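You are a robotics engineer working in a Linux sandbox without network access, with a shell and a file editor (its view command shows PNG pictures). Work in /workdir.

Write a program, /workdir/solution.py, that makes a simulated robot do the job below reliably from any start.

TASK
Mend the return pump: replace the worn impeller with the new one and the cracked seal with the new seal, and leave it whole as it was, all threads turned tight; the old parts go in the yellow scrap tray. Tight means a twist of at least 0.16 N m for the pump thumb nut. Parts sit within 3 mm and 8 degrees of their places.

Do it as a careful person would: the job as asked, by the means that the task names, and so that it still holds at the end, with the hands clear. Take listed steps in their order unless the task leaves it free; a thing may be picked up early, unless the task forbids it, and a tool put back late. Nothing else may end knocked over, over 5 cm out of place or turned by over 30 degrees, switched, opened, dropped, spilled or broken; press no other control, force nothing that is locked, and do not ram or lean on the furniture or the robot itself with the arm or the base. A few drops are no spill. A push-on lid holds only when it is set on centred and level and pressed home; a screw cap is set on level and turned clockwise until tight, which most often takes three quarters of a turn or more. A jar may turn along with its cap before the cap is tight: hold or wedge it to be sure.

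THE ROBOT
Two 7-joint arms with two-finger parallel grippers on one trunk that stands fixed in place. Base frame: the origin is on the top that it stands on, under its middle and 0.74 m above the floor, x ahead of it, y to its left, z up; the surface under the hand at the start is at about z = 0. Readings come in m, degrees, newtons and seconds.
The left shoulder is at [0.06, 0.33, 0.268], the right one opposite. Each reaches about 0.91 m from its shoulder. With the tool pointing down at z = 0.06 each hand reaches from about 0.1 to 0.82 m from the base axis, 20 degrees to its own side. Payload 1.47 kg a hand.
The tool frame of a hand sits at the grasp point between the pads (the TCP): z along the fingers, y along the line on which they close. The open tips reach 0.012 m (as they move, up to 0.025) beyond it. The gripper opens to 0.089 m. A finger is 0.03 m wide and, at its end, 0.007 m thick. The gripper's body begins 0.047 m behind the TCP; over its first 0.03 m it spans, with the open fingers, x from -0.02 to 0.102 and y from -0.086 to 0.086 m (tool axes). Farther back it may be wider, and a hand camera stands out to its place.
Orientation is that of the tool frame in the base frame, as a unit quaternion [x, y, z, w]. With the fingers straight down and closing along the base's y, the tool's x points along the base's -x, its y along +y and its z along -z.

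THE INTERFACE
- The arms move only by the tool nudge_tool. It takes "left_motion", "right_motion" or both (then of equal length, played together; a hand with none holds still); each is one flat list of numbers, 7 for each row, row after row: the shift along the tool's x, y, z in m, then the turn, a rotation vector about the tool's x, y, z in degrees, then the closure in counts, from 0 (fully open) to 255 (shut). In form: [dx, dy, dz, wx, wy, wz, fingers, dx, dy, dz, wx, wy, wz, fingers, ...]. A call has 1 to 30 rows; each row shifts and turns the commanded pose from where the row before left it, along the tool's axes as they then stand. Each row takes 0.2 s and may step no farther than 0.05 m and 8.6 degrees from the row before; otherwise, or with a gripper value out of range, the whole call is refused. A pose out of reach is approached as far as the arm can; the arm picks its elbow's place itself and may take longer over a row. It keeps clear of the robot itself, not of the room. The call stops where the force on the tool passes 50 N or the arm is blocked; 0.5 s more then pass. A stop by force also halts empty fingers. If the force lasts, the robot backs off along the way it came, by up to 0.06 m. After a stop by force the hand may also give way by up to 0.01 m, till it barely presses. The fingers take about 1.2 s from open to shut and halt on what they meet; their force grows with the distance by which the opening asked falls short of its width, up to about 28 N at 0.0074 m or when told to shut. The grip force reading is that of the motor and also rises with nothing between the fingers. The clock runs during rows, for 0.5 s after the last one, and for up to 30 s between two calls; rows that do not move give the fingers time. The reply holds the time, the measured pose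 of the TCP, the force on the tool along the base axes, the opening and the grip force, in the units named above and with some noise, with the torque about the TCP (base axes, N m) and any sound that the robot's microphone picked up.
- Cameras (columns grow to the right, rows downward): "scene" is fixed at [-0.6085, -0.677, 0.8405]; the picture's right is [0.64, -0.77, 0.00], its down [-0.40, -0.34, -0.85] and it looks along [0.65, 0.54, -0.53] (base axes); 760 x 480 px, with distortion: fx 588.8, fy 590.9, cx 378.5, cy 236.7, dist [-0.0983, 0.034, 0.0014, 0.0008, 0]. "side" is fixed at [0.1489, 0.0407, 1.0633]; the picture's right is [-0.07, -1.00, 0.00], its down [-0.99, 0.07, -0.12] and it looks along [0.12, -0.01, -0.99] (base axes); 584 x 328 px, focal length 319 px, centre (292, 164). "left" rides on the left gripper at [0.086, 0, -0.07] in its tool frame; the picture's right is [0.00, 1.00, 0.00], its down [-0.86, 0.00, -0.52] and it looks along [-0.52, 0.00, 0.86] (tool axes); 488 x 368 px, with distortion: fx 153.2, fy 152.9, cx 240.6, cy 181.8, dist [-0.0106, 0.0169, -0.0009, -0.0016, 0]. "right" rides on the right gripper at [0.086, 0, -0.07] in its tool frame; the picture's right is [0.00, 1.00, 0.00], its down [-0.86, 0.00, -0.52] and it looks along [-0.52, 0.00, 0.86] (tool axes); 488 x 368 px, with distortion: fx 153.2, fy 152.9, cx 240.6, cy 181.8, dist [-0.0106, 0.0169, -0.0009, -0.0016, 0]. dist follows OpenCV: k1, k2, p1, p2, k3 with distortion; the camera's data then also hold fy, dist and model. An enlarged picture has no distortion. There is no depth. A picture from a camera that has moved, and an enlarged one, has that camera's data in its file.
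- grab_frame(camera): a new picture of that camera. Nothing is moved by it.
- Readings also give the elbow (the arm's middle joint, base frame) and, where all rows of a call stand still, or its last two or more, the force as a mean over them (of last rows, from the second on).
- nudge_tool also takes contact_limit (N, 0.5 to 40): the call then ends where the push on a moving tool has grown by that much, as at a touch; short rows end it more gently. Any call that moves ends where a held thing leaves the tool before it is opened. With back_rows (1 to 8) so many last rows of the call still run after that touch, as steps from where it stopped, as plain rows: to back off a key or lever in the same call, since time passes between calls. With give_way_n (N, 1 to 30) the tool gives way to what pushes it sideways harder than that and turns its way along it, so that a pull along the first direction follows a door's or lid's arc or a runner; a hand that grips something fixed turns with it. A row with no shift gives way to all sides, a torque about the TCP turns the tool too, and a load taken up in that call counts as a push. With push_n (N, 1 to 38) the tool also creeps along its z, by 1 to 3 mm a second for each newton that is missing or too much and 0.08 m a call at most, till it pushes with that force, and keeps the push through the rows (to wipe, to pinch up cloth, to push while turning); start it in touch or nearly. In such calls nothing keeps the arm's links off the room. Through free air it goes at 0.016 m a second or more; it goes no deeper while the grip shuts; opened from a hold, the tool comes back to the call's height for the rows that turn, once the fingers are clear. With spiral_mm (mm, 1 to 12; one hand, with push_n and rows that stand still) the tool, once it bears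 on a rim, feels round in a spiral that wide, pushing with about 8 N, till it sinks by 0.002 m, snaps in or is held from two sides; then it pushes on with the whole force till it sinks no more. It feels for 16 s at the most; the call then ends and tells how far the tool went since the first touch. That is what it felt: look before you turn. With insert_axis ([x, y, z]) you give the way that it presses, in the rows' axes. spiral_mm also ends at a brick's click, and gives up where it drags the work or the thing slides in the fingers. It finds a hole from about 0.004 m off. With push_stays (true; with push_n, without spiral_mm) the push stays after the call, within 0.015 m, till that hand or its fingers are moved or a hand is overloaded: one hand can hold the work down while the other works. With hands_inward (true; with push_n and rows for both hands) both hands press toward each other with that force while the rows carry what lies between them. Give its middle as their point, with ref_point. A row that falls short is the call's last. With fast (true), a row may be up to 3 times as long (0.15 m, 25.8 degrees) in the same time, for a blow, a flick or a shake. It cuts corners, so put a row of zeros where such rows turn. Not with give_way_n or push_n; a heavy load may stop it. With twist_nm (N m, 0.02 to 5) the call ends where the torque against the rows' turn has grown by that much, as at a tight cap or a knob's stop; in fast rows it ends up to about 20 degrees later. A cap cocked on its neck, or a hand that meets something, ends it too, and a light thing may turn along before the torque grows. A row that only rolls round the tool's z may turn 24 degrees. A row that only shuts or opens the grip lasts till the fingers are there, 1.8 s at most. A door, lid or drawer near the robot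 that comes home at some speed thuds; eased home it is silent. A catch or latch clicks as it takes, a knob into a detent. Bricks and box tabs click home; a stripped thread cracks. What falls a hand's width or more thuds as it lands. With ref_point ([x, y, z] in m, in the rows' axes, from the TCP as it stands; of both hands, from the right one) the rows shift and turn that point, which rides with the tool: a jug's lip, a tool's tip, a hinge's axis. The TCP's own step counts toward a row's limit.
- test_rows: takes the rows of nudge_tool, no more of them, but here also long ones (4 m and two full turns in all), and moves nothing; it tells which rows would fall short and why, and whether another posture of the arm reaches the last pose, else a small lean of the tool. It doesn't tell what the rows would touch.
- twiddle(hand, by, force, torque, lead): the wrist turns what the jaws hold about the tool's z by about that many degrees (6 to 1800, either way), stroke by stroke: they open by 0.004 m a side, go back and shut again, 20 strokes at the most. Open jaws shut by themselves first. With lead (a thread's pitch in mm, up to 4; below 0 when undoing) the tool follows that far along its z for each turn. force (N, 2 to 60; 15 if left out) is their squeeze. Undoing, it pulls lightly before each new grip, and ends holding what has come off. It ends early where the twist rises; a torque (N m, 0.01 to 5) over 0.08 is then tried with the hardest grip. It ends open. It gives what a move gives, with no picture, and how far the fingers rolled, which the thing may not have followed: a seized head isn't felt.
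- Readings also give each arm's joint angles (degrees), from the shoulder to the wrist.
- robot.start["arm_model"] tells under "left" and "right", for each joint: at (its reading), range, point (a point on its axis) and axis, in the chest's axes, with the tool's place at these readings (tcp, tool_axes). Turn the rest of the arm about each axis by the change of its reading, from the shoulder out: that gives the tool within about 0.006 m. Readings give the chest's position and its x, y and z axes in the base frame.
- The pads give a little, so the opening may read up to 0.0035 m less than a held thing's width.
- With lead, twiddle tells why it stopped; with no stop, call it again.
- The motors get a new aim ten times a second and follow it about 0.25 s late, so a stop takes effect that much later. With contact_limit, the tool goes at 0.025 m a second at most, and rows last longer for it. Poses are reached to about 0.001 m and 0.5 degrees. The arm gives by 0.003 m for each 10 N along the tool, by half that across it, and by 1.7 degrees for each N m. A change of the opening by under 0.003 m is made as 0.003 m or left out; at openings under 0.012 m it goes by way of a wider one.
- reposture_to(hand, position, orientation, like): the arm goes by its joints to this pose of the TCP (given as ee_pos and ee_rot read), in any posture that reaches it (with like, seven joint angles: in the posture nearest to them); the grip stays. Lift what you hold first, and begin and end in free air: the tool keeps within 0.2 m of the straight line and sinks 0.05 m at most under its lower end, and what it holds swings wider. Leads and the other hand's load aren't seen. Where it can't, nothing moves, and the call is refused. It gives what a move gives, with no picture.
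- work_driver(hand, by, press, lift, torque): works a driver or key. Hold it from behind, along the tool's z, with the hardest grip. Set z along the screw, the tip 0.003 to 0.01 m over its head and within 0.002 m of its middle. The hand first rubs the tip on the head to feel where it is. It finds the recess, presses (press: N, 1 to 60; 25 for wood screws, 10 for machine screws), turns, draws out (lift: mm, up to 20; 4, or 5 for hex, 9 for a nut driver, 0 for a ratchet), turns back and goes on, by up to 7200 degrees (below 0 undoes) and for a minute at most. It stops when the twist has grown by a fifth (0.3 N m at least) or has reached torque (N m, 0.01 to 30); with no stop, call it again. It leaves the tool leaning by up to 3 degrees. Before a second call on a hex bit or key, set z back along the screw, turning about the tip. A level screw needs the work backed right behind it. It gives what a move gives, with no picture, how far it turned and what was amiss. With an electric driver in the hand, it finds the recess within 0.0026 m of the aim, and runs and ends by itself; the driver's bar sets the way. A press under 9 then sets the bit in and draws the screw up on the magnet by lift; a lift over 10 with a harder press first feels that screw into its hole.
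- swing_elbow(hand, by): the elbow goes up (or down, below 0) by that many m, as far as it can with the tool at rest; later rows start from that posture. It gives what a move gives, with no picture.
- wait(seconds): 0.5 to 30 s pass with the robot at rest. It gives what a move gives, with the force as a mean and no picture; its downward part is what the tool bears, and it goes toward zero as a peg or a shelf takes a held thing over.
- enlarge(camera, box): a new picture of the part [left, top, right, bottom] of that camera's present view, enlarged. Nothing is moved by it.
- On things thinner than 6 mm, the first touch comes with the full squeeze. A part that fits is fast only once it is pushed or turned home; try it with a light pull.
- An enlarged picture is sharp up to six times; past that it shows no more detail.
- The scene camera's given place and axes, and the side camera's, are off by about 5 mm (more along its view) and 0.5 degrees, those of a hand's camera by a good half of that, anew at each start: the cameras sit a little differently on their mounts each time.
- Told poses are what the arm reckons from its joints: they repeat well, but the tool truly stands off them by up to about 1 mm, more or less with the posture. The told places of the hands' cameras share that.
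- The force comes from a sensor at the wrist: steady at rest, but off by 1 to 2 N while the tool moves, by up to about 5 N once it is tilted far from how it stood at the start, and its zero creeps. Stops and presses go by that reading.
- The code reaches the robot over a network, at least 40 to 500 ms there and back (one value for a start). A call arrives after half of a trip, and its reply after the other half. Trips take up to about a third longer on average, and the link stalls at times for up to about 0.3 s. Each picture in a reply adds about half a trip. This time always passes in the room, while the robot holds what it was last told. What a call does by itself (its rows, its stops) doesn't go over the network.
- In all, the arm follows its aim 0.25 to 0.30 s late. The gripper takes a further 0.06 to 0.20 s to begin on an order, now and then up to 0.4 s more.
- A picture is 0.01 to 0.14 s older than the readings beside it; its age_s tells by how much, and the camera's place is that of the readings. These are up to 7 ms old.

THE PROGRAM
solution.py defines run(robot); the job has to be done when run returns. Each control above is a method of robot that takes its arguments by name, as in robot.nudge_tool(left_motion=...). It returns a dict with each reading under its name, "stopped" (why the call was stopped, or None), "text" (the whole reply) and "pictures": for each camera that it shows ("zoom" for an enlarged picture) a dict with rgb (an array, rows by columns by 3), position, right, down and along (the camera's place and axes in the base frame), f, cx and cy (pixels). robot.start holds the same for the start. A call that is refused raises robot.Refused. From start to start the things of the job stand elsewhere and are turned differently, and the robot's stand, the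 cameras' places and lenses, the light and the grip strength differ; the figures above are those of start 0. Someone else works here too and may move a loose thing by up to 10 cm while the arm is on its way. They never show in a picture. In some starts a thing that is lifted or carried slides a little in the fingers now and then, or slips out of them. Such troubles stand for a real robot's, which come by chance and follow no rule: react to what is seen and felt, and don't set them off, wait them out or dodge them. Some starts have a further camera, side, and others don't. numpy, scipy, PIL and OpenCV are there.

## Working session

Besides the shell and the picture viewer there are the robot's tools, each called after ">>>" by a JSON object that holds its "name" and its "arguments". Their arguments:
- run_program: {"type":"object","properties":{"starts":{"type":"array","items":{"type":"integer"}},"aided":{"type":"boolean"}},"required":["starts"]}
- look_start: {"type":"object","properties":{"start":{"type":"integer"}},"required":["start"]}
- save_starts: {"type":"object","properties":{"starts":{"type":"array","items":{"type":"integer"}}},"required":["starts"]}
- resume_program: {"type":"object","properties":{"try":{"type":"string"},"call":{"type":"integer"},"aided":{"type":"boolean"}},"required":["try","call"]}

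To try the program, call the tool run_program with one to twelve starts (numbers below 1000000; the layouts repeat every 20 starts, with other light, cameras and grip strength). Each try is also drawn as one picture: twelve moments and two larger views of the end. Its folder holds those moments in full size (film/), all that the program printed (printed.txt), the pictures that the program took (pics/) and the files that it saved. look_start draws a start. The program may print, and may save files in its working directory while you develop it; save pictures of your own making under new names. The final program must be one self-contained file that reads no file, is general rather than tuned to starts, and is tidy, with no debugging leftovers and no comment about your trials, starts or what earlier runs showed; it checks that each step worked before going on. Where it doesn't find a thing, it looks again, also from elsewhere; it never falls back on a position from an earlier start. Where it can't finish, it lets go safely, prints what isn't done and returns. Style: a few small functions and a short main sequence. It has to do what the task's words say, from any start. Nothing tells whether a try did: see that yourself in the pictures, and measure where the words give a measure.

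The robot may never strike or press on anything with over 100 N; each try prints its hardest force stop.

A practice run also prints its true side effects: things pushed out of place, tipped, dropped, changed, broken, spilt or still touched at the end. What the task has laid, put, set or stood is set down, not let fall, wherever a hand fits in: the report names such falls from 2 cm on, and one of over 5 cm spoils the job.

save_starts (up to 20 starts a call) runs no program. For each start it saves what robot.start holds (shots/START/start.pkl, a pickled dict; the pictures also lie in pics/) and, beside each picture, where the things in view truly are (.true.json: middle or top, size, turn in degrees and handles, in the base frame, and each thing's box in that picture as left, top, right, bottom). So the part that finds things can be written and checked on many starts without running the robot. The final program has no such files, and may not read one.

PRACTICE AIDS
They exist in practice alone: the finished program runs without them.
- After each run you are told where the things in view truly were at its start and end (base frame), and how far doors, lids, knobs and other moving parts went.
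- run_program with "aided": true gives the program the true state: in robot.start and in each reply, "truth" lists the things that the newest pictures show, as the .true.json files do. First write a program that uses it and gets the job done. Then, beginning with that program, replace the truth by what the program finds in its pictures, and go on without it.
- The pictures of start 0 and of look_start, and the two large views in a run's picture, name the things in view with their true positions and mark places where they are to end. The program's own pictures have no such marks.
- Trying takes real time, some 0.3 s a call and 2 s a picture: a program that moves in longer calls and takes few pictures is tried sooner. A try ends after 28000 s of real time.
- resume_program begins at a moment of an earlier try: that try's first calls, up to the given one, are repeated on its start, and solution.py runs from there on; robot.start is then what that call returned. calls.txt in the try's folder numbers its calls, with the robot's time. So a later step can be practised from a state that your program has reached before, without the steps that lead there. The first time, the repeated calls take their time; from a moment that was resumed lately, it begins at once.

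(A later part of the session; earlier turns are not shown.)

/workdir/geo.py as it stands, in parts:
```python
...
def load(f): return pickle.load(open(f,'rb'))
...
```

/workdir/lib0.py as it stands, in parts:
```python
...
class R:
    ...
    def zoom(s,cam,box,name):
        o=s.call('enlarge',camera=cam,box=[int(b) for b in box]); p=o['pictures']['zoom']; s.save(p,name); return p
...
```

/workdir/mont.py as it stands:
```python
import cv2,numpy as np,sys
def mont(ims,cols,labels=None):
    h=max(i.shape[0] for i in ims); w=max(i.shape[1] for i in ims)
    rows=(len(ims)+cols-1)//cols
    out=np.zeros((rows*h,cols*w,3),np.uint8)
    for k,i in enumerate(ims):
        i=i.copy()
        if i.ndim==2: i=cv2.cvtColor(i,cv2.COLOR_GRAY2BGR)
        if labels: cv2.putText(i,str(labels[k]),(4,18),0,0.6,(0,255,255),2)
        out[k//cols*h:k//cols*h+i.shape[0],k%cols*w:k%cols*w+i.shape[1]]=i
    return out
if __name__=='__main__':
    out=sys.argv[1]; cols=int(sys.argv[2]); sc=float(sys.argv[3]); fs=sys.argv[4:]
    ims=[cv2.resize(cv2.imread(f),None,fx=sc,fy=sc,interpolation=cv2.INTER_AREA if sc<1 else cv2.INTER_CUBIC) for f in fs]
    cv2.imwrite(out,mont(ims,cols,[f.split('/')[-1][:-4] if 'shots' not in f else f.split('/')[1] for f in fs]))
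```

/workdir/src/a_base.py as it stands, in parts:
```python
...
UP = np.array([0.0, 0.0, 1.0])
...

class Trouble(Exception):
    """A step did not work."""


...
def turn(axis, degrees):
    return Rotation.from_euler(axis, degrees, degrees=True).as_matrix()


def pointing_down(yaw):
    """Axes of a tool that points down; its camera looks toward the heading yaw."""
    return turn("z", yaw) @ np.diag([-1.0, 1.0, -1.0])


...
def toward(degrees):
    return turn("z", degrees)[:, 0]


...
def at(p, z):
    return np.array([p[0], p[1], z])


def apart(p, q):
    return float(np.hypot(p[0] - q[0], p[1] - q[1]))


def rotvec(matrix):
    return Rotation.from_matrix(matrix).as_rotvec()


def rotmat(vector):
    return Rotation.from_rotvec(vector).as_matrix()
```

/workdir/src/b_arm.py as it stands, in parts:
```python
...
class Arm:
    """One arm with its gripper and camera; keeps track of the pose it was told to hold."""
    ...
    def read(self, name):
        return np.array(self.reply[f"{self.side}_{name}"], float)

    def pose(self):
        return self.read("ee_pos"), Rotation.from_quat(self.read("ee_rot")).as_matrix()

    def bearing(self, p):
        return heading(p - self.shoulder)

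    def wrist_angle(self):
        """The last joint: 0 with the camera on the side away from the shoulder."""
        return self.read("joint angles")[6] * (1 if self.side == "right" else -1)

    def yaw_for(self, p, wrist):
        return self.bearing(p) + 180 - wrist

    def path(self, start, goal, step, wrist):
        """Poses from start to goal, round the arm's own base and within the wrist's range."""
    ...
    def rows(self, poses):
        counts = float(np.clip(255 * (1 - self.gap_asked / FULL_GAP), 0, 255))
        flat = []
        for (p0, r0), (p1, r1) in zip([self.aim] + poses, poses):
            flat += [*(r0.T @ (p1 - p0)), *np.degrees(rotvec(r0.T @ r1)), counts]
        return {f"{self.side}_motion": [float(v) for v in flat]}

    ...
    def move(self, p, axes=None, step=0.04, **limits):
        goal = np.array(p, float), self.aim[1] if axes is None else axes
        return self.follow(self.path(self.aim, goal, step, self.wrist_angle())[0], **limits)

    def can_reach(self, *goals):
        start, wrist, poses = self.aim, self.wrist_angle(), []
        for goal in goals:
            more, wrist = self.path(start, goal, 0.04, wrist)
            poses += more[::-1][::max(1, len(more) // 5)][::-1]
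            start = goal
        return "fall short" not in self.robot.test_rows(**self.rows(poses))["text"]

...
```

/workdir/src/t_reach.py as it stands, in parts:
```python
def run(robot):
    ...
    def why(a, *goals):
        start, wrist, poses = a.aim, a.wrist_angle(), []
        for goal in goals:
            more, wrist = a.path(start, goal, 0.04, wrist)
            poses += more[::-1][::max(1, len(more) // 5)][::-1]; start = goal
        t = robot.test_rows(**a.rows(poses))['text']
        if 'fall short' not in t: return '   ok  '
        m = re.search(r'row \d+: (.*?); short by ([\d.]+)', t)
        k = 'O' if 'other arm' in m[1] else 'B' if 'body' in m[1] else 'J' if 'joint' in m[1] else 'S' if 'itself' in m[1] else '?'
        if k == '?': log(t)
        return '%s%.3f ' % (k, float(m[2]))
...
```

```bash
cd /workdir; grep -h -E 'stopped|False' runs/022*/log.txt | cut -c1-220; grep -v '^pic' runs/022_start13/log.txt | tr -s ' ' | cut -c1-200
```

```text
reach svc scrap -45 False
reach new seal -45 False
reach new seal 45 False
reach new seal 0 False
reach new seal 90 False
reach new seal -90 False
reach new seal 135 False
reach new impeller -45 False
reach new impeller 45 False
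reach new impeller 0 False
reach new impeller 90 False
reach new impeller -90 False
reach new impeller 135 False
rest left [0.495 0.127 0.85 ] [-0.2771 -0.2332 -0.4816] [  44.   -2.   24.   95.    4.   87. -113.] [0.0741 0.2871 0.562 ] 13.5 stopped in row 4 (left hand): the arm was blocked (arm near the other arm); the commanded po
reach svc scrap -45 False
reach svc scrap 45 False
reach svc scrap 0 False
reach svc scrap 90 False
reach svc scrap -90 False
reach svc scrap 135 False
reach new seal -45 False
reach new seal 45 False
reach new seal 0 False
reach new seal 90 False
reach new seal -90 False
reach new seal 135 False
wall 1798663913.0795321
rest right [ 0.495 -0.127 0.85 ] [-0. -0.0005 -0.0001] [29. -3. -4. 47. -0. 66. 0.] [ 0.096 -0.3141 0.563 ] 6.4 
survey left [ 0.2 -0.12 0.34] [0.0009 0.0005 0.0004] [ 54. -2. 18. 100. 1. 81. -118.] [0.0712 0.2871 0.562 ] 9.4 
rest left [0.495 0.127 0.85 ] [-0. -0.0011 -0.0008] [18. -3. 7. 47. 1. 66. -0.] [0.095 0.3118 0.5632] 16.6 
survey right [0.36 0. 0.34] [-0.0006 0.0012 0.0005] [ 34. -7. 13. 106. 2. 81. 47.] [ 0.068 -0.3111 0.5651] 20.0 
survey right [0.42 0. 0.34] [0.0005 0.0006 0.0008] [ 33. 2. 10. 96. -0. 82. -118.] [ 0.108 -0.2879 0.559 ] 24.7 
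survey right [0.2 0.12 0.34] [0. 0.0004 0.0009] [ 47. -2. 25. 100. 0. 81. -118.] [ 0.07 -0.2861 0.5621] 26.7 
rest right [ 0.495 -0.127 0.85 ] [ 0.0026 -0.0005 -0.0011] [17. -2. 8. 46. 1. 66. -0.] [ 0.0981 -0.3121 0.563 ] 33.2 
cal left [0.57 0.09 0.34] [-0.0006 0. 0. ] [ 13. 19. 16. 75. -5. 87. 113.] [0.195 0.2849 0.5299] 38.2 
cal left [0.57 0.09 0.2 ] [ 0.0001 0.0007 -0.0006] [ 5. 21. 23. 97. -9. 64. 43.] [0.2061 0.296 0.5248] 40.7 
cal left [0.57 0.09 0.2 ] [-0.0005 -0.0003 -0.0007] [ -3. 22. 33. 97. -13. 65. -28.] [0.2119 0.309 0.5229] 43.1 
cal left [0.57 0.09 0.2 ] [-0.0001 0.0002 0.0001] [-13. 26. 46. 96. -20. 67. -97.] [0.224 0.3288 0.5159] 45.6 
cal left [0.57 0.09 0.17] [-0.0004 0. 0.0006] [ 17. 21. 10. 99. -4. 60. 113.] [0.204 0.2769 0.523 ] 51.7 
up left [0.57 0.09 0.2 ] [-0.0003 0. 0.0006] [ 17. 19. 10. 97. -4. 64. 112.] [0.1969 0.279 0.5269] 52.7 
reach svc scrap -45 True
svc scrap left [0.702 0.104 0.2 ] [-0.0002 -0. -0.0004] [ 11. 49. 17. 51. -13. 82. 50.] [0.307 0.2651 0.4209] 55.0 
reach new seal -45 True
new seal left [ 0.359 -0.089 0.2 ] [ 0.0002 -0.0001 -0.0003] [ 23. 12. 34. 110. -8. 61. 51.] [0.143 0.2638 0.5461] 57.8 
reach new impeller -45 True
new impeller left [ 0.456 -0.12 0.2 ] [ 0.0007 -0.0003 -0.0007] [ 25. 30. 31. 85. -16. 69. 55.] [0.218 0.228 0.4992] 59.2 
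wall 1798663953.3340437
```

```bash
cd /workdir; grep -l -E 'stopped|False' runs/022*/log.txt; for s in 2 4; do grep -v -E '^pic|^cal|wall' runs/022_start$s/log.txt | tr -s ' ' | cut -c1-260; done; cat runs/022_start2/pics/$(ls runs/022_start2/pics | grep zoom.json | head -1)
```

```text
runs/022_start2/log.txt
runs/022_start4/log.txt
rest right [ 0.495 -0.127 0.85 ] [ 0.0011 -0.0001 0. ] [-13. -3. 34. 47. 4. 66. -2.] [ 0.094 -0.3081 0.5628] 8.6 
survey left [ 0.2 -0.12 0.34] [-0.0006 0.0006 0.0002] [ 45. -1. 27. 100. 1. 82. -118.] [0.0708 0.2849 0.562 ] 11.0 
rest left [0.495 0.127 0.85 ] [-0.0003 0.001 -0.0003] [ 9. -3. 14. 47. 2. 66. -1.] [0.0941 0.3121 0.5631] 17.9 
survey right [0.36 0. 0.34] [-0.0007 0.0003 -0.0002] [-13. -12. 55. 106. 10. 82. 40.] [ 0.0389 -0.281 0.5611] 21.7 
survey right [0.42 0. 0.34] [ 0.0004 0.0001 -0.0001] [ -3. 3. 46. 96. -2. 82. -116.] [ 0.112 -0.2939 0.5591] 26.9 
survey right [0.2 0.12 0.34] [ 0.0002 0.0007 -0.0002] [ 6. -3. 65. 100. 3. 81. -119.] [ 0.0609 -0.2818 0.5621] 29.5 
up right [ 0.11 -0.03 0.2 ] [0.0001 0.0003 0.0002] [ -25. -109. 49. 141. 68. 130. 175.] [-0.1849 -0.1719 0.206 ] 46.9 
reach svc scrap -45 False
reach svc scrap 45 True
svc scrap right [0.214 0.275 0.2 ] [-0.014 0.0041 -0.0008] [-65. -48. 118. 75. 42. 81. 22.] [ 0.002 -0.097 0.4449] 53.1 
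rest right [ 0.495 -0.127 0.85 ] [ 0.014 0.0069 -0.002 ] [-20. 1. 46. 43. 0. 66. -1.] [ 0.1131 -0.3091 0.5601] 58.8 
reach new seal -45 False
reach new seal 45 False
reach new seal 0 False
reach new seal 90 False
reach new seal -90 False
reach new seal 135 False
reach new impeller -45 False
reach new impeller 45 False
reach new impeller 0 False
reach new impeller 90 False
reach new impeller -90 False
reach new impeller 135 False
rest right [ 0.495 -0.127 0.85 ] [-0.0259 0.0796 -0.3593] [ 24. 35. 9. 21. 10. 130. -108.] [ 0.247 -0.2361 0.4789] 2.0 
survey left [ 0.2 -0.12 0.34] [ 0.0004 -0.0008 -0.0007] [ 46. -2. 26. 100. 0. 81. -118.] [0.07 0.2858 0.5618] 12.2 
rest left [0.495 0.127 0.85 ] [-0.2771 -0.2332 -0.4816] [ 44. -2. 24. 95. 4. 87. -113.] [0.0741 0.2871 0.562 ] 13.5 stopped in row 4 (left hand): the arm was blocked (arm near the other arm); the commanded pose is now the measured one
survey right [0.36 0. 0.34] [ 0.0838 -0.1426 0.0893] [-81. 28. 137. 105. -43. 93. -49.] [ 0.112 -0.4259 0.545 ] 17.2 
survey right [0.42 0. 0.34] [-0.0685 -0.124 -0.0042] [ -8. 93. 148. 113. -72. 156. -87.] [ 0.3561 -0.343 0.298 ] 21.8 
survey right [0.2 0.12 0.34] [ 0.1516 -0.244 -0.004 ] [ -8. 93. 148. 113. -72. 156. -87.] [ 0.3561 -0.343 0.298 ] 22.7 
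up right [0.16 0.07 0.2 ] [0.3594 0.0285 0.0142] [ 8. 92. 123. 78. -111. 123. -32.] [ 0.3449 -0.2468 0.2891] 30.5 
reach svc scrap -45 False
reach svc scrap 45 False
reach svc scrap 0 False
reach svc scrap 90 False
reach svc scrap -90 False
reach svc scrap 135 False
rest right [ 0.495 -0.127 0.85 ] [-0.0777 0.1684 -0.38 ] [ 3. 83. 150. 98. -106. 131. 32.] [ 0.3441 -0.2881 0.3481] 33.7 
reach new seal -45 False
reach new seal 45 False
reach new seal 0 False
reach new seal 90 False
reach new seal -90 False
reach new seal 135 False
reach new impeller -45 True
new impeller left [0.236 0.048 0.2 ] [-0.0006 -0.0003 -0.0004] [ 21. -31. 34. 145. 19. 62. 29.] [-0.0561 0.3419 0.5421] 39.0 
{"position": [0.1153, -0.1053, 0.4111], "right": [0.1755, 0.9845, 0.0037], "down": [0.8441, -0.1524, 0.5141], "along": [0.5067, -0.0872, -0.8577], "f": 157.6, "cx": 240.0, "cy": 183.5, "age_s": 0.016}
```

View /workdir/runs/022_start4/film.png

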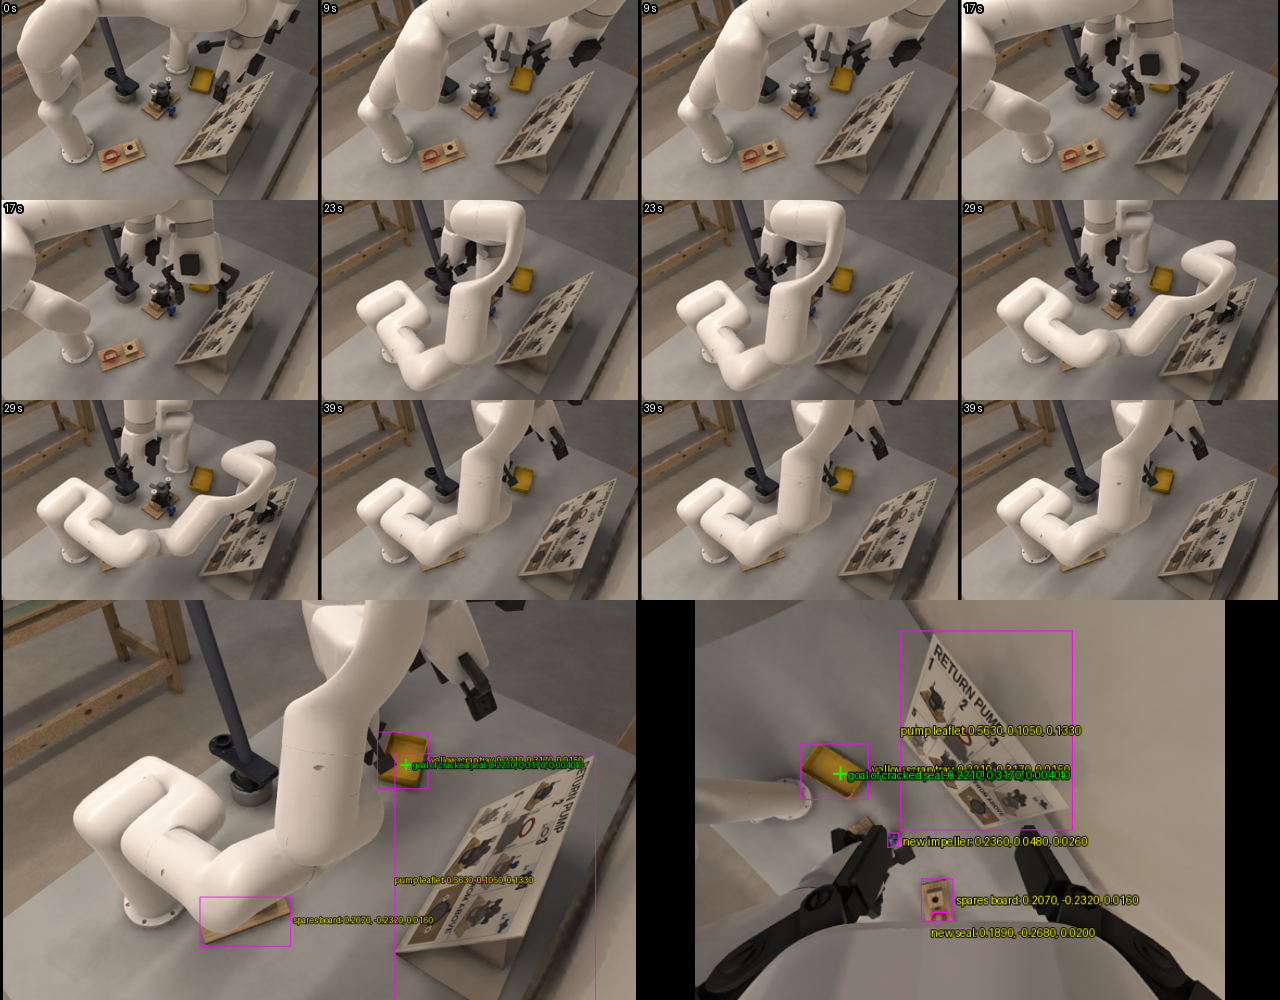

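```bash
cd /workdir; for s in 2 0 8; do grep -E '^cal' runs/022_start$s/log.txt | tr -s ' ' | cut -c1-200; done
cd src; cat > t_post.py <<'EOF'


def run(robot):
    import re
    f = open('log.txt', 'w')
    def log(*a): print(*a, file=f, flush=True)
    L, R = Arm(robot, 'left'), Arm(robot, 'right')
    def show(a, tag, p=None):
        log(tag, a.side, np.round(a.pose()[0] - (a.aim[0] if p is None else p), 4), a.read('joint angles').round(), a.read('elbow'), a.reply['clock'], a.reply['stopped'] or '', [l for l in a.reply['text'].split('\n') if not l.startswith(('left_', 'right_', 'chest', 'clock'))])
    def rep(a, p, w, pitch=0):
        p = np.array(p, float); axes = pointing_down(a.yaw_for(p, w)) @ turn('y', pitch); s = 1 if a.side == 'right' else -1
        try:
            a.reply = robot.reposture_to(hand=a.side, position=p.tolist(), orientation=Rotation.from_matrix(axes).as_quat().tolist(), like=[s * a.bearing(p), 0, 0, 100, 0, 80, s * w])
        except robot.Refused as e: log('refused', e); return
        a.aim = p, axes; show(a, 'rep')
    def rest(a): rep(a, at(a.shoulder + 0.48 * toward(-25 * np.sign(a.shoulder[1])), 0.85), 0, 70)
    def why(a, *goals):
        start, wrist, poses = a.aim, a.wrist_angle(), []
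        for goal in goals:
            more, wrist = a.path(start, goal, 0.04, wrist)
            poses += more[::-1][::max(1, len(more) // 5)][::-1]; start = goal
        t = robot.test_rows(**a.rows(poses))['text']
        if 'fall short' not in t: return '   ok  '
        m = re.search(r'row \d+: (.*?); short by ([\d.]+)', t)
        k = 'O' if 'other arm' in m[1] else 'B' if 'body' in m[1] else 'J' if 'joint' in m[1] else 'S' if 'itself' in m[1] else '?'
        if k == '?': log(t)
        return '%s%.3f ' % (k, float(m[2]))
    rest(R); rest(L)
    rep(L, [0.2, -0.12, 0.34], 110); rest(L)
    rep(R, [0.36, 0, 0.34], 47); rep(R, [0.42, 0, 0.34], -118); rep(R, [0.2, 0.12, 0.34], -118)
    p = np.array([0.25, -0.03, 0.2]); R.move(p, pointing_down(R.yaw_for(p, -100))); show(R, 'move')
    R.reply = robot.swing_elbow(hand='right', by=0.3); show(R, 'swing')
    R.move(p, pointing_down(R.yaw_for(p, 0))); show(R, 'move')
    R.reply = robot.swing_elbow(hand='right', by=0.3); show(R, 'swing')
    for t in [(0.11, 0.018, 0.14), (0.11, -0.078, 0.14), (0.11, -0.03, 0.1), (0.11, -0.03, 0.34), (0.11, 0.07, 0.14), (0.16, -0.128, 0.14), (0.11, -0.128, 0.14)]:
        t = np.array(t)
        log('  ', t, *[why(R, (at(t, 0.2), pointing_down(R.yaw_for(t, w))), (t, pointing_down(R.yaw_for(t, w)))) for w in (-135, -110, -90, -45, 0, 45, 90, 110, 135)])
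    rest(R); rep(L, [0.25, -0.05, 0.25], 0)
    for t in [(0.204, -0.33, 0.04), (0.16, -0.26, 0.064), (0.14, -0.22, 0.04), (0.082, -0.178, 0.064), (0.057, -0.09, 0.064), (0.12, -0.129, 0.064), (0.2, -0.28, 0.064)]:
        t = np.array(t)
        log('  ', t, *[why(L, (at(t, 0.2), pointing_down(L.yaw_for(t, w))), (t, pointing_down(L.yaw_for(t, w)))) for w in (-135, -110, -90, -45, 0, 45, 90, 110, 135)])
EOF
cat a_base.py b_arm.py t_post.py > ../solution.py
```

```text
cal right [ 0.11 -0.03 0.34] [-0.0001 0.0001 0.0006] [ 24. -47. 36. 128. 26. 93. -139.] [-0.1219 -0.3771 0.4992] 31.8 
cal right [ 0.11 -0.03 0.2 ] [-0.0004 -0.0001 -0.0006] [ 9. -64. 56. 146. 48. 85. -81.] [-0.193 -0.328 0.4249] 34.9 
cal right [ 0.11 -0.03 0.2 ] [-0.0004 0.0002 -0.0006] [ -1. -78. 57. 144. 56. 98. -15.] [-0.2201 -0.2799 0.356 ] 38.0 
cal right [ 0.11 -0.03 0.2 ] [-0.0003 -0.0004 -0.0004] [-10. -91. 56. 143. 62. 110. 52.] [-0.2222 -0.237 0.2931] 41.0 
cal right [ 0.11 -0.03 0.17] [ 0.0008 -0.0007 0.0016] [ -25. -116. 52. 144. 74. 133. 176.] [-0.1749 -0.176 0.17 ] 45.6 
cal right [ 0.21 -0.03 0.34] [ 0.0002 -0.0007 -0.0001] [ 59. -28. 4. 125. 2. 83. -112.] [ 0.01 -0.4063 0.551 ] 27.0 
cal right [ 0.21 -0.03 0.2 ] [-0.0005 -0.0002 -0.0011] [ 45. -26. 17. 145. 9. 60. -44.] [-0.0079 -0.3759 0.554 ] 29.5 
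cal right [ 0.21 -0.03 0.2 ] [-0.0011 0.0001 -0.0005] [ 31. -29. 30. 145. 16. 61. 24.] [-0.0388 -0.3591 0.547 ] 32.0 
cal right [ 0.21 -0.03 0.2 ] [-0.0008 0.0005 -0.0002] [ 16. -34. 42. 144. 25. 64. 89.] [-0.076 -0.333 0.5331] 34.5 
cal right [ 0.21 -0.03 0.17] [-0.0006 -0.0003 -0.0002] [ 57. -22. 6. 149. 3. 53. -112.] [ 0.0211 -0.38 0.5591] 40.6 
cal right [ 0.16 -0.08 0.34] [-0.0002 -0.0001 -0.0004] [ 24. -49. 27. 132. 20. 93. -134.] [-0.1219 -0.3847 0.4969] 29.7 
cal right [ 0.16 -0.08 0.2 ] [ 0.0004 -0.0006 0.0009] [ 8. -63. 48. 152. 41. 83. -77.] [-0.187 -0.3249 0.434 ] 32.3 
cal right [ 0.16 -0.08 0.2 ] [ 0.0001 -0.0001 0.0004] [ -5. -77. 52. 150. 51. 96. -13.] [-0.214 -0.2639 0.3641] 35.0 
cal right [ 0.16 -0.08 0.2 ] [ 0.0003 -0.0005 0.0004] [-17. -92. 53. 149. 57. 110. 51.] [-0.209 -0.2061 0.292 ] 37.6 
cal right [ 0.16 -0.08 0.17] [ 0.0016 -0.0006 0.0019] [ -32. -116. 51. 150. 69. 131. 176.] [-0.1541 -0.1481 0.1701] 41.8 
```

>>> {"name": "run_program", "arguments": {"starts": [4], "aided": true}}

```text
start 4: the program ran to its end; ended at 43 s after 139 calls; force stops 0; side effects: none; picture: runs/023_start4/film.png
truly, at the start (base frame, m): new seal middle [0.189, -0.268, 0.02], turned -117.0 degrees; new impeller middle [0.236, 0.048, 0.026], turned 102.0 degrees; pump cover middle [0.147, 0.07, 0.108], turned -90.0 degrees; pump thumb nut middle [0.16, 0.118, 0.118], turned -90.0 degrees; pump thumb nut middle [0.16, 0.022, 0.118], turned -90.0 degrees; svc scrap top [0.221, 0.317, 0.004], turned -69.0 degrees; pump leaflet middle [0.476, 0.083, 0.133], turned -87.0 degrees; yellow scrap tray middle [0.221, 0.317, 0.015], turned -69.0 degrees
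truly, at the end (base frame, m): new seal middle [0.189, -0.268, 0.02], turned -117.0 degrees; new impeller middle [0.236, 0.048, 0.026], turned 102.0 degrees; pump cover middle [0.147, 0.07, 0.108], turned -90.0 degrees; pump thumb nut middle [0.16, 0.118, 0.118], turned -90.0 degrees; pump thumb nut middle [0.16, 0.022, 0.118], turned -90.0 degrees; svc scrap top [0.221, 0.317, 0.004], turned -69.0 degrees; spares board middle [0.207, -0.232, 0.016], turned -117.0 degrees; pump leaflet middle [0.476, 0.083, 0.133], turned -87.0 degrees; yellow scrap tray middle [0.221, 0.317, 0.015], turned -69.0 degrees
```

```bash
cd /workdir; cut -c1-330 runs/023*/log.txt
```

```text
rep right [-0.0001  0.     -0.0001] [21. -3.  4. 47.  0. 66.  0.] [ 0.095  -0.3131  0.5629] 3.6  []
rep left [-0.      0.0004 -0.0002] [15. -3.  9. 47.  2. 66. -1.] [0.0949 0.3121 0.563 ] 7.4  []
rep left [-0.0002 -0.0003 -0.0005] [  64.   -1.    8.  100.    0.   81. -110.] [0.073  0.2858 0.5618] 10.4  []
rep left [-0.0004  0.0004  0.0009] [ 36.  -2. -10.  46.  -1.  67.   0.] [0.0979 0.3129 0.563 ] 13.4  []
rep right [-0.0004 -0.     -0.0001] [ 44.  -6.   4. 106.   0.  81.  47.] [ 0.071  -0.314   0.5649] 15.3  []
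rep right [-0.0002  0.0002  0.0002] [  41.    2.    1.   96.    0.   82. -118.] [ 0.1061 -0.2879  0.559 ] 19.3  []
rep right [0.0013 0.0001 0.0003] [  55.   -2.   17.  100.    0.   81. -118.] [ 0.071  -0.286   0.5621] 21.5  []
move right [-0.0001  0.0004  0.0001] [  46.  -21.   11.  142.    4.   58. -104.] [ 0.0141 -0.3639  0.56  ] 24.0  ["right joints allow a turn about the tool's z of: [320.0, -80.0]"]
swing right [-0.      0.0003  0.0001] [  46.  -21.   11.  142.    4.   58. -104.] [ 0.0141 -0.3639  0.56  ] 24.9  ['right hand out of reach, approached as far as the arm can: row 1']
move right [0.     0.0004 0.0004] [ 30. -23.  25. 142.  11.  59.  -9.] [-0.0108 -0.3451  0.557 ] 28.1  ["right joints allow a turn about the tool's z of: [220.0, -180.0]"]
swing right [ 0.0001  0.0006 -0.    ] [ 30. -22.  25. 142.  11.  59.  -9.] [-0.0101 -0.3451  0.557 ] 29.0  ['right hand out of reach, approached as far as the arm can: row 1']
   [0.11  0.018 0.14 ]    ok      ok      ok      ok      ok      ok      ok      ok      ok  
   [ 0.11  -0.078  0.14 ]    ok      ok      ok      ok      ok      ok      ok      ok      ok  
   [ 0.11 -0.03  0.1 ]    ok      ok      ok      ok      ok      ok      ok      ok      ok  
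   [ 0.11 -0.03  0.34]    ok      ok      ok      ok      ok      ok      ok      ok      ok  
   [0.11 0.07 0.14]    ok      ok      ok      ok      ok      ok      ok      ok      ok  
   [ 0.16  -0.128  0.14 ]    ok      ok      ok      ok      ok      ok      ok      ok      ok  
   [ 0.11  -0.128  0.14 ]    ok      ok      ok      ok      ok      ok      ok      ok      ok  
rep right [-0.0003  0.0003  0.0008] [22. -2.  3. 46.  0. 66.  0.] [ 0.0959 -0.313   0.5628] 36.2  []
rep left [-0.0004  0.0004 -0.0003] [ 57.  -9.   6. 124.   1.  66.  -1.] [0.0571 0.324  0.566 ] 38.6  []
   [ 0.204 -0.33   0.04 ]    ok      ok      ok      ok   O0.012     ok   O0.028  O0.014  O0.019 
   [ 0.16  -0.26   0.064] O0.031  O0.034  O0.028  O0.034  O0.037  O0.016  O0.021  O0.013  O0.022 
   [ 0.14 -0.22  0.04]    ok      ok      ok   O0.030  O0.016  O0.007  O0.015  O0.006  O0.014 
   [ 0.082 -0.178  0.064] O0.012  O0.011  O0.026  O0.006  O0.024  O0.008  O0.005  O0.024  O0.034 
   [ 0.057 -0.09   0.064]    ok      ok      ok      ok      ok      ok      ok      ok   B0.010 
   [ 0.12  -0.129  0.064]    ok      ok      ok      ok      ok      ok      ok      ok      ok  
   [ 0.2   -0.28   0.064]    ok      ok      ok      ok   O0.009     ok   O0.038  O0.022     ok  
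```

```bash
cd /workdir/src; cat > c_see.py <<'EOF'


# ---------------------------------------------------------------- pictures

class View:
    """A hand camera's picture. mount is how far that camera sits off its told place."""

    def __init__(self, picture, mount):
        self.rgb = picture["rgb"].astype(np.float32)
        self.f, self.centre = picture["f"], np.array([picture["cx"], picture["cy"]])
        self.place, self.mount = np.array(picture["position"], float), mount
        self.axes = rotmat(rotvec(np.transpose([picture[k] for k in ("right", "down", "along")])))
        self.light = np.log(self.rgb.mean(axis=2) + 8)

    def camera(self):
        return self.place + self.axes @ self.mount[:3], self.axes @ rotmat(self.mount[3:])

    def pixels(self, points):
        place, axes = self.camera()
        local = (points - place) @ axes
        return self.centre + self.f * local[..., :2] / np.maximum(local[..., 2:], 1e-3)

    def on_level(self, pixel, z):
        place, axes = self.camera()
        ray = axes @ np.r_[(pixel - self.centre) / self.f, 1]
        return place + ray * (z - place[2]) / ray[2]

    def sample(self, image, points):
        uv = self.pixels(points).astype(np.float32)
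        return cv2.remap(image, uv[..., 0], uv[..., 1], cv2.INTER_LINEAR, None, cv2.BORDER_REPLICATE)

    def shows(self, points):
        """Which points lie in the picture and not behind the open gripper."""
        uv = self.pixels(points)
        x, y = np.moveaxis((uv - self.centre) / self.f, -1, 0)
        finger = (y > 0.13) & (abs(x) > 0.36) & (abs(x) < 0.42 + 1.7 * y)
        return (uv > 1).all(-1) & (uv < np.array(self.light.shape[::-1]) - 2).all(-1) & ~finger & (y < 0.78)

    def coloured(self, colour):
        r, g, b = np.moveaxis(np.log(cv2.GaussianBlur(self.rgb, (0, 0), 0.7) + 6), 2, 0)
        margin = {"red": np.minimum(r - g, r - b) - 0.6,
                  "blue": np.minimum(b - r - 0.4, b - g - 0.15),
                  "yellow": np.minimum(g - b - 0.8, 0.55 - (r - g))}[colour]
        return np.clip(0.5 + margin * 4, 0, 1)


def grid(middle, half, step):
    """Points on a level square; the first index runs along x, the second along y."""
    ticks = np.arange(-round(half / step), round(half / step) + 1) * step
    x, y = np.meshgrid(ticks, ticks, indexing="ij")
    return middle + np.stack([x, y, 0 * x], axis=-1)


def band(inner, outer, step):
    """A kernel that averages over a ring."""
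    size = np.linalg.norm(grid(np.zeros(3), outer + step, step), axis=-1)
    kernel = np.clip((outer - size) / step + 0.5, 0, 1) * np.clip((size - inner) / step + 0.5 + (inner == 0), 0, 1)
    return (kernel / kernel.sum()).astype(np.float32)


def mean_over(image, inner, outer, step):
    return cv2.filter2D(image.astype(np.float32), -1, band(inner, outer, step))


def peaks(score, points, least, spacing, most=8):
    """The best places of a score map, best first."""
    found, score = [], score.copy()
    while len(found) < most and score.max() > least:
        found.append(points[np.unravel_index(score.argmax(), score.shape)])
        score[np.linalg.norm(points - found[-1], axis=-1) < spacing] = -np.inf
    return found


def hole_score(view, points, radius):
    """About 1 at the middle of a dark round hole of this radius, whatever the light."""
    step = points[1, 0, 0] - points[0, 0, 0]
    light = cv2.GaussianBlur(view.sample(view.light, points), (0, 0), max(1, 0.0003 / step))
    slope = np.array(np.gradient(light, step))
    slope /= np.hypot(*slope) + 30
    kernel = band(radius - 0.0004, radius + 0.0004, step)
    out = grid(np.zeros(3), step * (len(kernel) // 2), step) / radius
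    return sum(cv2.filter2D(slope[k], -1, (kernel * out[..., k]).astype(np.float32)) for k in (0, 1))


def fit_circle(view, image, middle, radius, reach):
    """Middle, radius and share seen of the level circle near this one where image rises outward."""
    spokes = np.array([toward(a) for a in range(0, 360, 6)])
    ticks = np.linspace(radius - reach, radius + reach, 81)
    rise = np.gradient(cv2.GaussianBlur(view.sample(image, middle + spokes[:, None] * ticks[:, None]),
                                        (0, 1), 0.00015 / (reach / 40)), axis=1)
    edge = middle + spokes * ticks[rise.argmax(axis=1)][:, None]
    clear = rise.max(axis=1) > 0.25 * np.percentile(rise.max(axis=1), 70)

    def miss(c):
        return (np.linalg.norm(edge[:, :2] - c[:2], axis=1) - c[2]) * clear / 0.0001

    c = np.r_[middle[:2], radius]
    for width in (5, 1.5):
        c = least_squares(miss, c, loss="cauchy", f_scale=width, x_scale=0.001).x
    return at(c, middle[2]), c[2], float(np.mean(clear & (abs(miss(c)) < 3)))


def find_holes(view, middle, half, radius):
    """Middles of the dark round holes of this radius on the level of middle."""
    points = grid(middle, half, 0.0004)
    found = []
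    for guess in peaks(hole_score(view, points, radius), points, 0.45, 0.01):
        centre, size, share = fit_circle(view, view.light, guess, radius, 0.0012)
        if share > 0.55 and abs(size / radius - 1) < 0.2:
            found.append(centre)
    return found


def find_hole_pair(view, middle, half, radius):
    """Two holes as far apart as the studs, or None."""
    holes = find_holes(view, middle, half, radius)
    pairs = [(p, q) for i, p in enumerate(holes) for q in holes[:i] if abs(apart(p, q) / STUD_SPAN - 1) < 0.08]
    return np.array(min(pairs, key=lambda pair: apart(sum(pair) / 2, middle))) if pairs else None


def agreed(views, measure, points):
    """What the views agree on: the mean of the lower half of their values at each point."""
    values = np.sort([np.where(v.shows(points), v.sample(measure(v), points), np.inf) for v in views], axis=0)
    count = np.isfinite(values).sum(axis=0)
    return np.where(count > 0, np.take_along_axis(values, (np.maximum(count, 1)[None] - 1) // 2, 0)[0], 0), count
EOF
cat >> a_base.py <<'EOF'
EOF
python3 - <<'EOF'
s=open('/workdir/src/a_base.py').read()
if 'STUD_SPAN' not in s:
    s=s.replace("\n\nclass Trouble","""
# The parts (m).
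STUD_SPAN, STUD_TOP = 0.096, 0.119
NUT_TOP, NUT_HEIGHT, NUT_HOLE = 0.126, 0.017, 0.003


class Trouble""",1)
open('/workdir/src/a_base.py','w').write(s)
EOF
cat > off.py <<'EOF'
import json,glob,sys,os
sys.path.insert(0,'/workdir')
from mont import mont
for n in os.environ.get('PARTS','a_base b_arm c_see').split(): exec(open('/workdir/src/%s.py'%n).read())
def pic(f,mount=None):
    d=json.load(open(f[:-4]+'.json')); d['rgb']=cv2.imread(f)[...,::-1]
    v=View(d,np.zeros(6) if mount is None else mount); v.name=f; return v
def pics(run,mount=None): return [pic(f,mount) for f in sorted(glob.glob(run+'/pics/*zoom.png'))]
def truth(s):
    T={}
    for f in glob.glob(f'/workdir/shots/{s%20}/pics/*.true.json'):
        for t in json.load(open(f))['things']:
            T.setdefault(t['name'],set()).add(tuple(t.get('centre',t.get('top'))))
    return {k:np.array(sorted(v)) for k,v in T.items()}
EOF
cat > /tmp/t1.py <<'EOF'
exec(open('/workdir/src/off.py').read())
import time
for s in [0,1,2,3,5,6,7,8,9,13,33]:
    m=np.zeros(6); V=pics(f'/workdir/runs/022_start{s}',m); N=truth(s)['pump thumb nut'].copy(); N[:,2]=NUT_TOP; c=N.mean(0)
    obs=[]; t=time.time(); info=[]
    for v in V[4:9]:
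        p=find_hole_pair(v,c,0.08,NUT_HOLE)
        if p is None: info.append('none'); continue
        if apart(p[0],N[0])>0.03: p=p[::-1]
        obs.append((v,v.pixels(p)))
        info.append('%.2f/%.2f'%(fit_circle(v,v.light,p[0],0.003,0.0012)[1]*1e3,fit_circle(v,v.light,p[0],0.003,0.0012)[2]))
    def res(x):
        m[:]=x[:6]; P=x[6:].reshape(2,2)
        return np.r_[np.ravel([[v.on_level(u,NUT_TOP)[:2]-q for u,q in zip(uv,P)] for v,uv in obs])/0.0002, x[:3]/0.003, x[3:6]/0.005, (apart(*P)-STUD_SPAN)/0.0001]
    r=least_squares(res,np.r_[np.zeros(6),N[:,:2].ravel()],x_scale=0.001); x=r.x
    print(s,'%.1fs'%(time.time()-t),'mount',(x[:3]*1e3).round(1),np.degrees(x[3:6]).round(2),'err',((x[6:]-N[:,:2].ravel())*1e3).round(1),'rms %.2f max %.2f'%(np.sqrt(np.mean(r.fun[:-7]**2))*0.2,abs(r.fun[:-7]).max()*0.2),info)
EOF
python3 /tmp/t1.py
```

```text
0 0.6s mount [-0.8  0.   3. ] [-0.08 -0.07 -0.03] err [ 0.5 -0.3  0.5 -0.3] rms 0.10 max 0.29 ['3.31/1.00', '3.29/1.00', '3.27/1.00', '3.37/1.00', '3.30/1.00']
1 0.6s mount [-1.2  1.6 -1.5] [ 0.29 -0.09 -0.04] err [-1.   0.9 -0.5  0.9] rms 0.10 max 0.24 ['3.24/1.00', '3.07/1.00', '3.13/1.00', '3.23/1.00', '3.15/1.00']
2 0.6s mount [0.8 1.  0.4] [-0.17  0.21  0.1 ] err [ 0.7  1.  -0.   0.9] rms 0.22 max 0.47 ['3.14/1.00', '2.87/1.00', '2.86/1.00', '3.08/0.98', '3.04/1.00']
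3 0.6s mount [-0.1 -2.   2.1] [-0.14  0.06  0.03] err [ 0.7 -0.4  1.1 -0.5] rms 0.07 max 0.14 ['3.31/1.00', '3.24/1.00', '3.24/1.00', '3.35/1.00', '3.33/1.00']
5 0.6s mount [0.8 2.3 2.5] [ 0.09 -0.05 -0.05] err [-0.1  1.1  0.   1.1] rms 0.09 max 0.25 ['3.22/1.00', '3.02/1.00', '3.10/1.00', '3.25/1.00', '3.18/1.00']
6 0.5s mount [ 0.5  2.1 -1.9] [-0.32 -0.03 -0.02] err [-0.2  0.7 -0.3  0.7] rms 0.10 max 0.21 ['3.09/1.00', '2.83/1.00', '2.93/1.00', '3.15/1.00', '2.95/1.00']
7 0.6s mount [ 3.3 -2.2 -7.2] [-0.45  0.05 -0.04] err [0.4 0.5 0.2 0.4] rms 0.23 max 0.45 ['3.16/1.00', '2.92/1.00', '2.94/1.00', '3.12/1.00', '3.01/1.00']
8 0.5s mount [ 0.  -3.1  6.9] [-0.52  0.03  0.01] err [-1.2 -0.  -0.7 -0. ] rms 0.09 max 0.18 ['3.42/1.00', '3.40/1.00', '3.45/1.00', '3.49/0.97', '3.51/1.00']
9 0.6s mount [0.2 0.8 1.3] [0.3  0.02 0.01] err [-0.5 -0.5 -0.4 -0.5] rms 0.07 max 0.21 ['3.29/1.00', '3.15/1.00', '3.20/1.00', '3.25/0.98', '3.30/1.00']
13 0.6s mount [5.4 1.2 2.6] [-0.14  0.08 -0.03] err [-0.6  0.4 -0.6  0. ] rms 0.07 max 0.17 ['3.30/1.00', '3.18/1.00', '3.18/0.97', '3.31/1.00', '3.22/1.00']
33 0.6s mount [ 2.3  0.5 -5.4] [-0.36 -0.16 -0.13] err [-0.2 -1.1 -0.2 -1.3] rms 0.08 max 0.21 ['3.10/1.00', '2.85/0.95', '2.88/1.00', '3.05/1.00', '2.90/1.00']
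```

```bash
cd /workdir; cat > /tmp/t2.py <<'EOF'
exec(open('/workdir/src/off.py').read())
ims=[]
for s in [0,1,2,3,5,6,7,8,9,13,33]:
    V=pics(f'/workdir/runs/022_start{s}')[:4]; T=truth(s)
    out='%2d'%s
    def col(P):
        best=[]
        for v in V:
            ok=v.shows(P)
            if ok.mean()>0.9:
                c=np.log(v.sample(v.rgb,P[None])[0]+6); best.append(np.r_[np.median(c[:,0]-c[:,1]),np.median(c[:,2]-c[:,1]),np.median(c[:,1])])
        return np.round(np.median(best,0),2) if best else None
    ring=np.array([toward(a) for a in range(0,360,20)])
    print(s,'seal',col(T['new seal'][0]+0.024*ring+[0,0,0.002]),'imp',col(at(T['new impeller'][0],0.045 if s%20!=13 else 0.02)+0.008*ring),'tray',col(T['svc scrap'][0]+0.02*ring),'board',col(T['spares board'][0]+0.008*ring),'table',col(np.array([0.3,0.05,0])+0.03*ring),'cover',col(at(T['pump thumb nut'].mean(0),0.12)+0.015*ring))
    pts=grid(np.array([0.4,0,0.]),0.6,0.004)
    maps=[agreed(V,lambda v:v.coloured(c),pts+z*UP)[0] for c,z in(('blue',0.035),('yellow',0.015),('red',0.02))]
    li,cnt=agreed(V,lambda v:v.light,pts+0.11*UP)
    im=np.dstack(maps)*200+np.clip(np.exp(li)/3,0,55)[...,None]
    ims.append(im.astype(np.uint8)[::-1,::-1][30:260])
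cv2.imwrite('v/a.png',cv2.resize(mont(ims,4),None,fx=1.4,fy=1.4))
EOF
python3 /tmp/t2.py
```

```text
0 seal [ 0.84 -0.43  3.99] imp [-0.2   0.38  3.86] tray [ 0.34 -1.32  4.73] board [ 0.28 -0.34  4.59] table [ 0.11 -0.12  4.6 ] cover [ 0.11 -0.09  4.14]
1 seal [ 0.45 -0.23  4.54] imp [-0.44  0.51  4.09] tray [ 0.2  -1.19  4.65] board [ 0.16 -0.22  4.57] table [-0.04  0.    4.77] cover [-0.05  0.05  4.32]
2 seal [ 0.81 -0.41  4.15] imp [-0.14  0.25  4.38] tray [ 0.26 -1.27  4.86] board [ 0.21 -0.35  4.77] table [ 0.05 -0.11  4.88] cover [ 0.04 -0.08  4.43]
3 seal [ 0.64 -0.24  3.95] imp [-0.54  0.54  3.98] tray [ 0.12 -1.41  4.53] board [ 0.05 -0.2   4.37] table [-0.12  0.03  4.52] cover [-0.16  0.09  4.01]
5 seal [ 0.6  -0.23  4.42] imp [-0.42  0.52  4.2 ] tray [ 0.26 -1.34  4.57] board [ 0.18 -0.23  4.79] table [0.01 0.   4.79] cover [-0.    0.06  4.38]
6 seal [ 0.29 -0.25  4.69] imp [-0.29  0.44  3.96] tray [ 0.26 -1.2   4.53] board [ 0.2  -0.25  4.5 ] table [ 0.04 -0.05  4.6 ] cover [0.02 0.01 4.2 ]
7 seal [ 0.6  -0.27  4.29] imp [-0.3   0.44  4.03] tray [ 0.25 -1.24  4.67] board [ 0.2  -0.26  4.47] table [ 0.01 -0.02  4.54] cover [-0.    0.02  4.21]
8 seal [ 0.45 -0.34  4.09] imp [-0.34  0.46  3.78] tray [ 0.28 -1.16  4.61] board [ 0.24 -0.33  4.43] table [ 0.06 -0.08  4.4 ] cover [ 0.04 -0.03  4.06]
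9 seal [ 0.77 -0.28  4.02] imp [-0.39  0.49  3.91] tray [ 0.23 -1.13  4.42] board [ 0.18 -0.26  4.42] table [ 0.01 -0.02  4.64] cover [-0.    0.02  4.04]
13 seal [ 0.53 -0.27  4.43] imp [-0.03  0.07  4.01] tray [ 0.12 -0.41  4.88] board [ 0.17 -0.26  4.55] table [-0.02 -0.01  5.04] cover [-0.01  0.01  4.4 ]
33 seal [ 0.79 -0.3   4.08] imp [0.03 0.03 3.81] tray [ 0.11 -0.24  4.84] board [ 0.21 -0.25  4.62] table [ 0.03 -0.01  4.99] cover [0.02 0.03 4.28]
```

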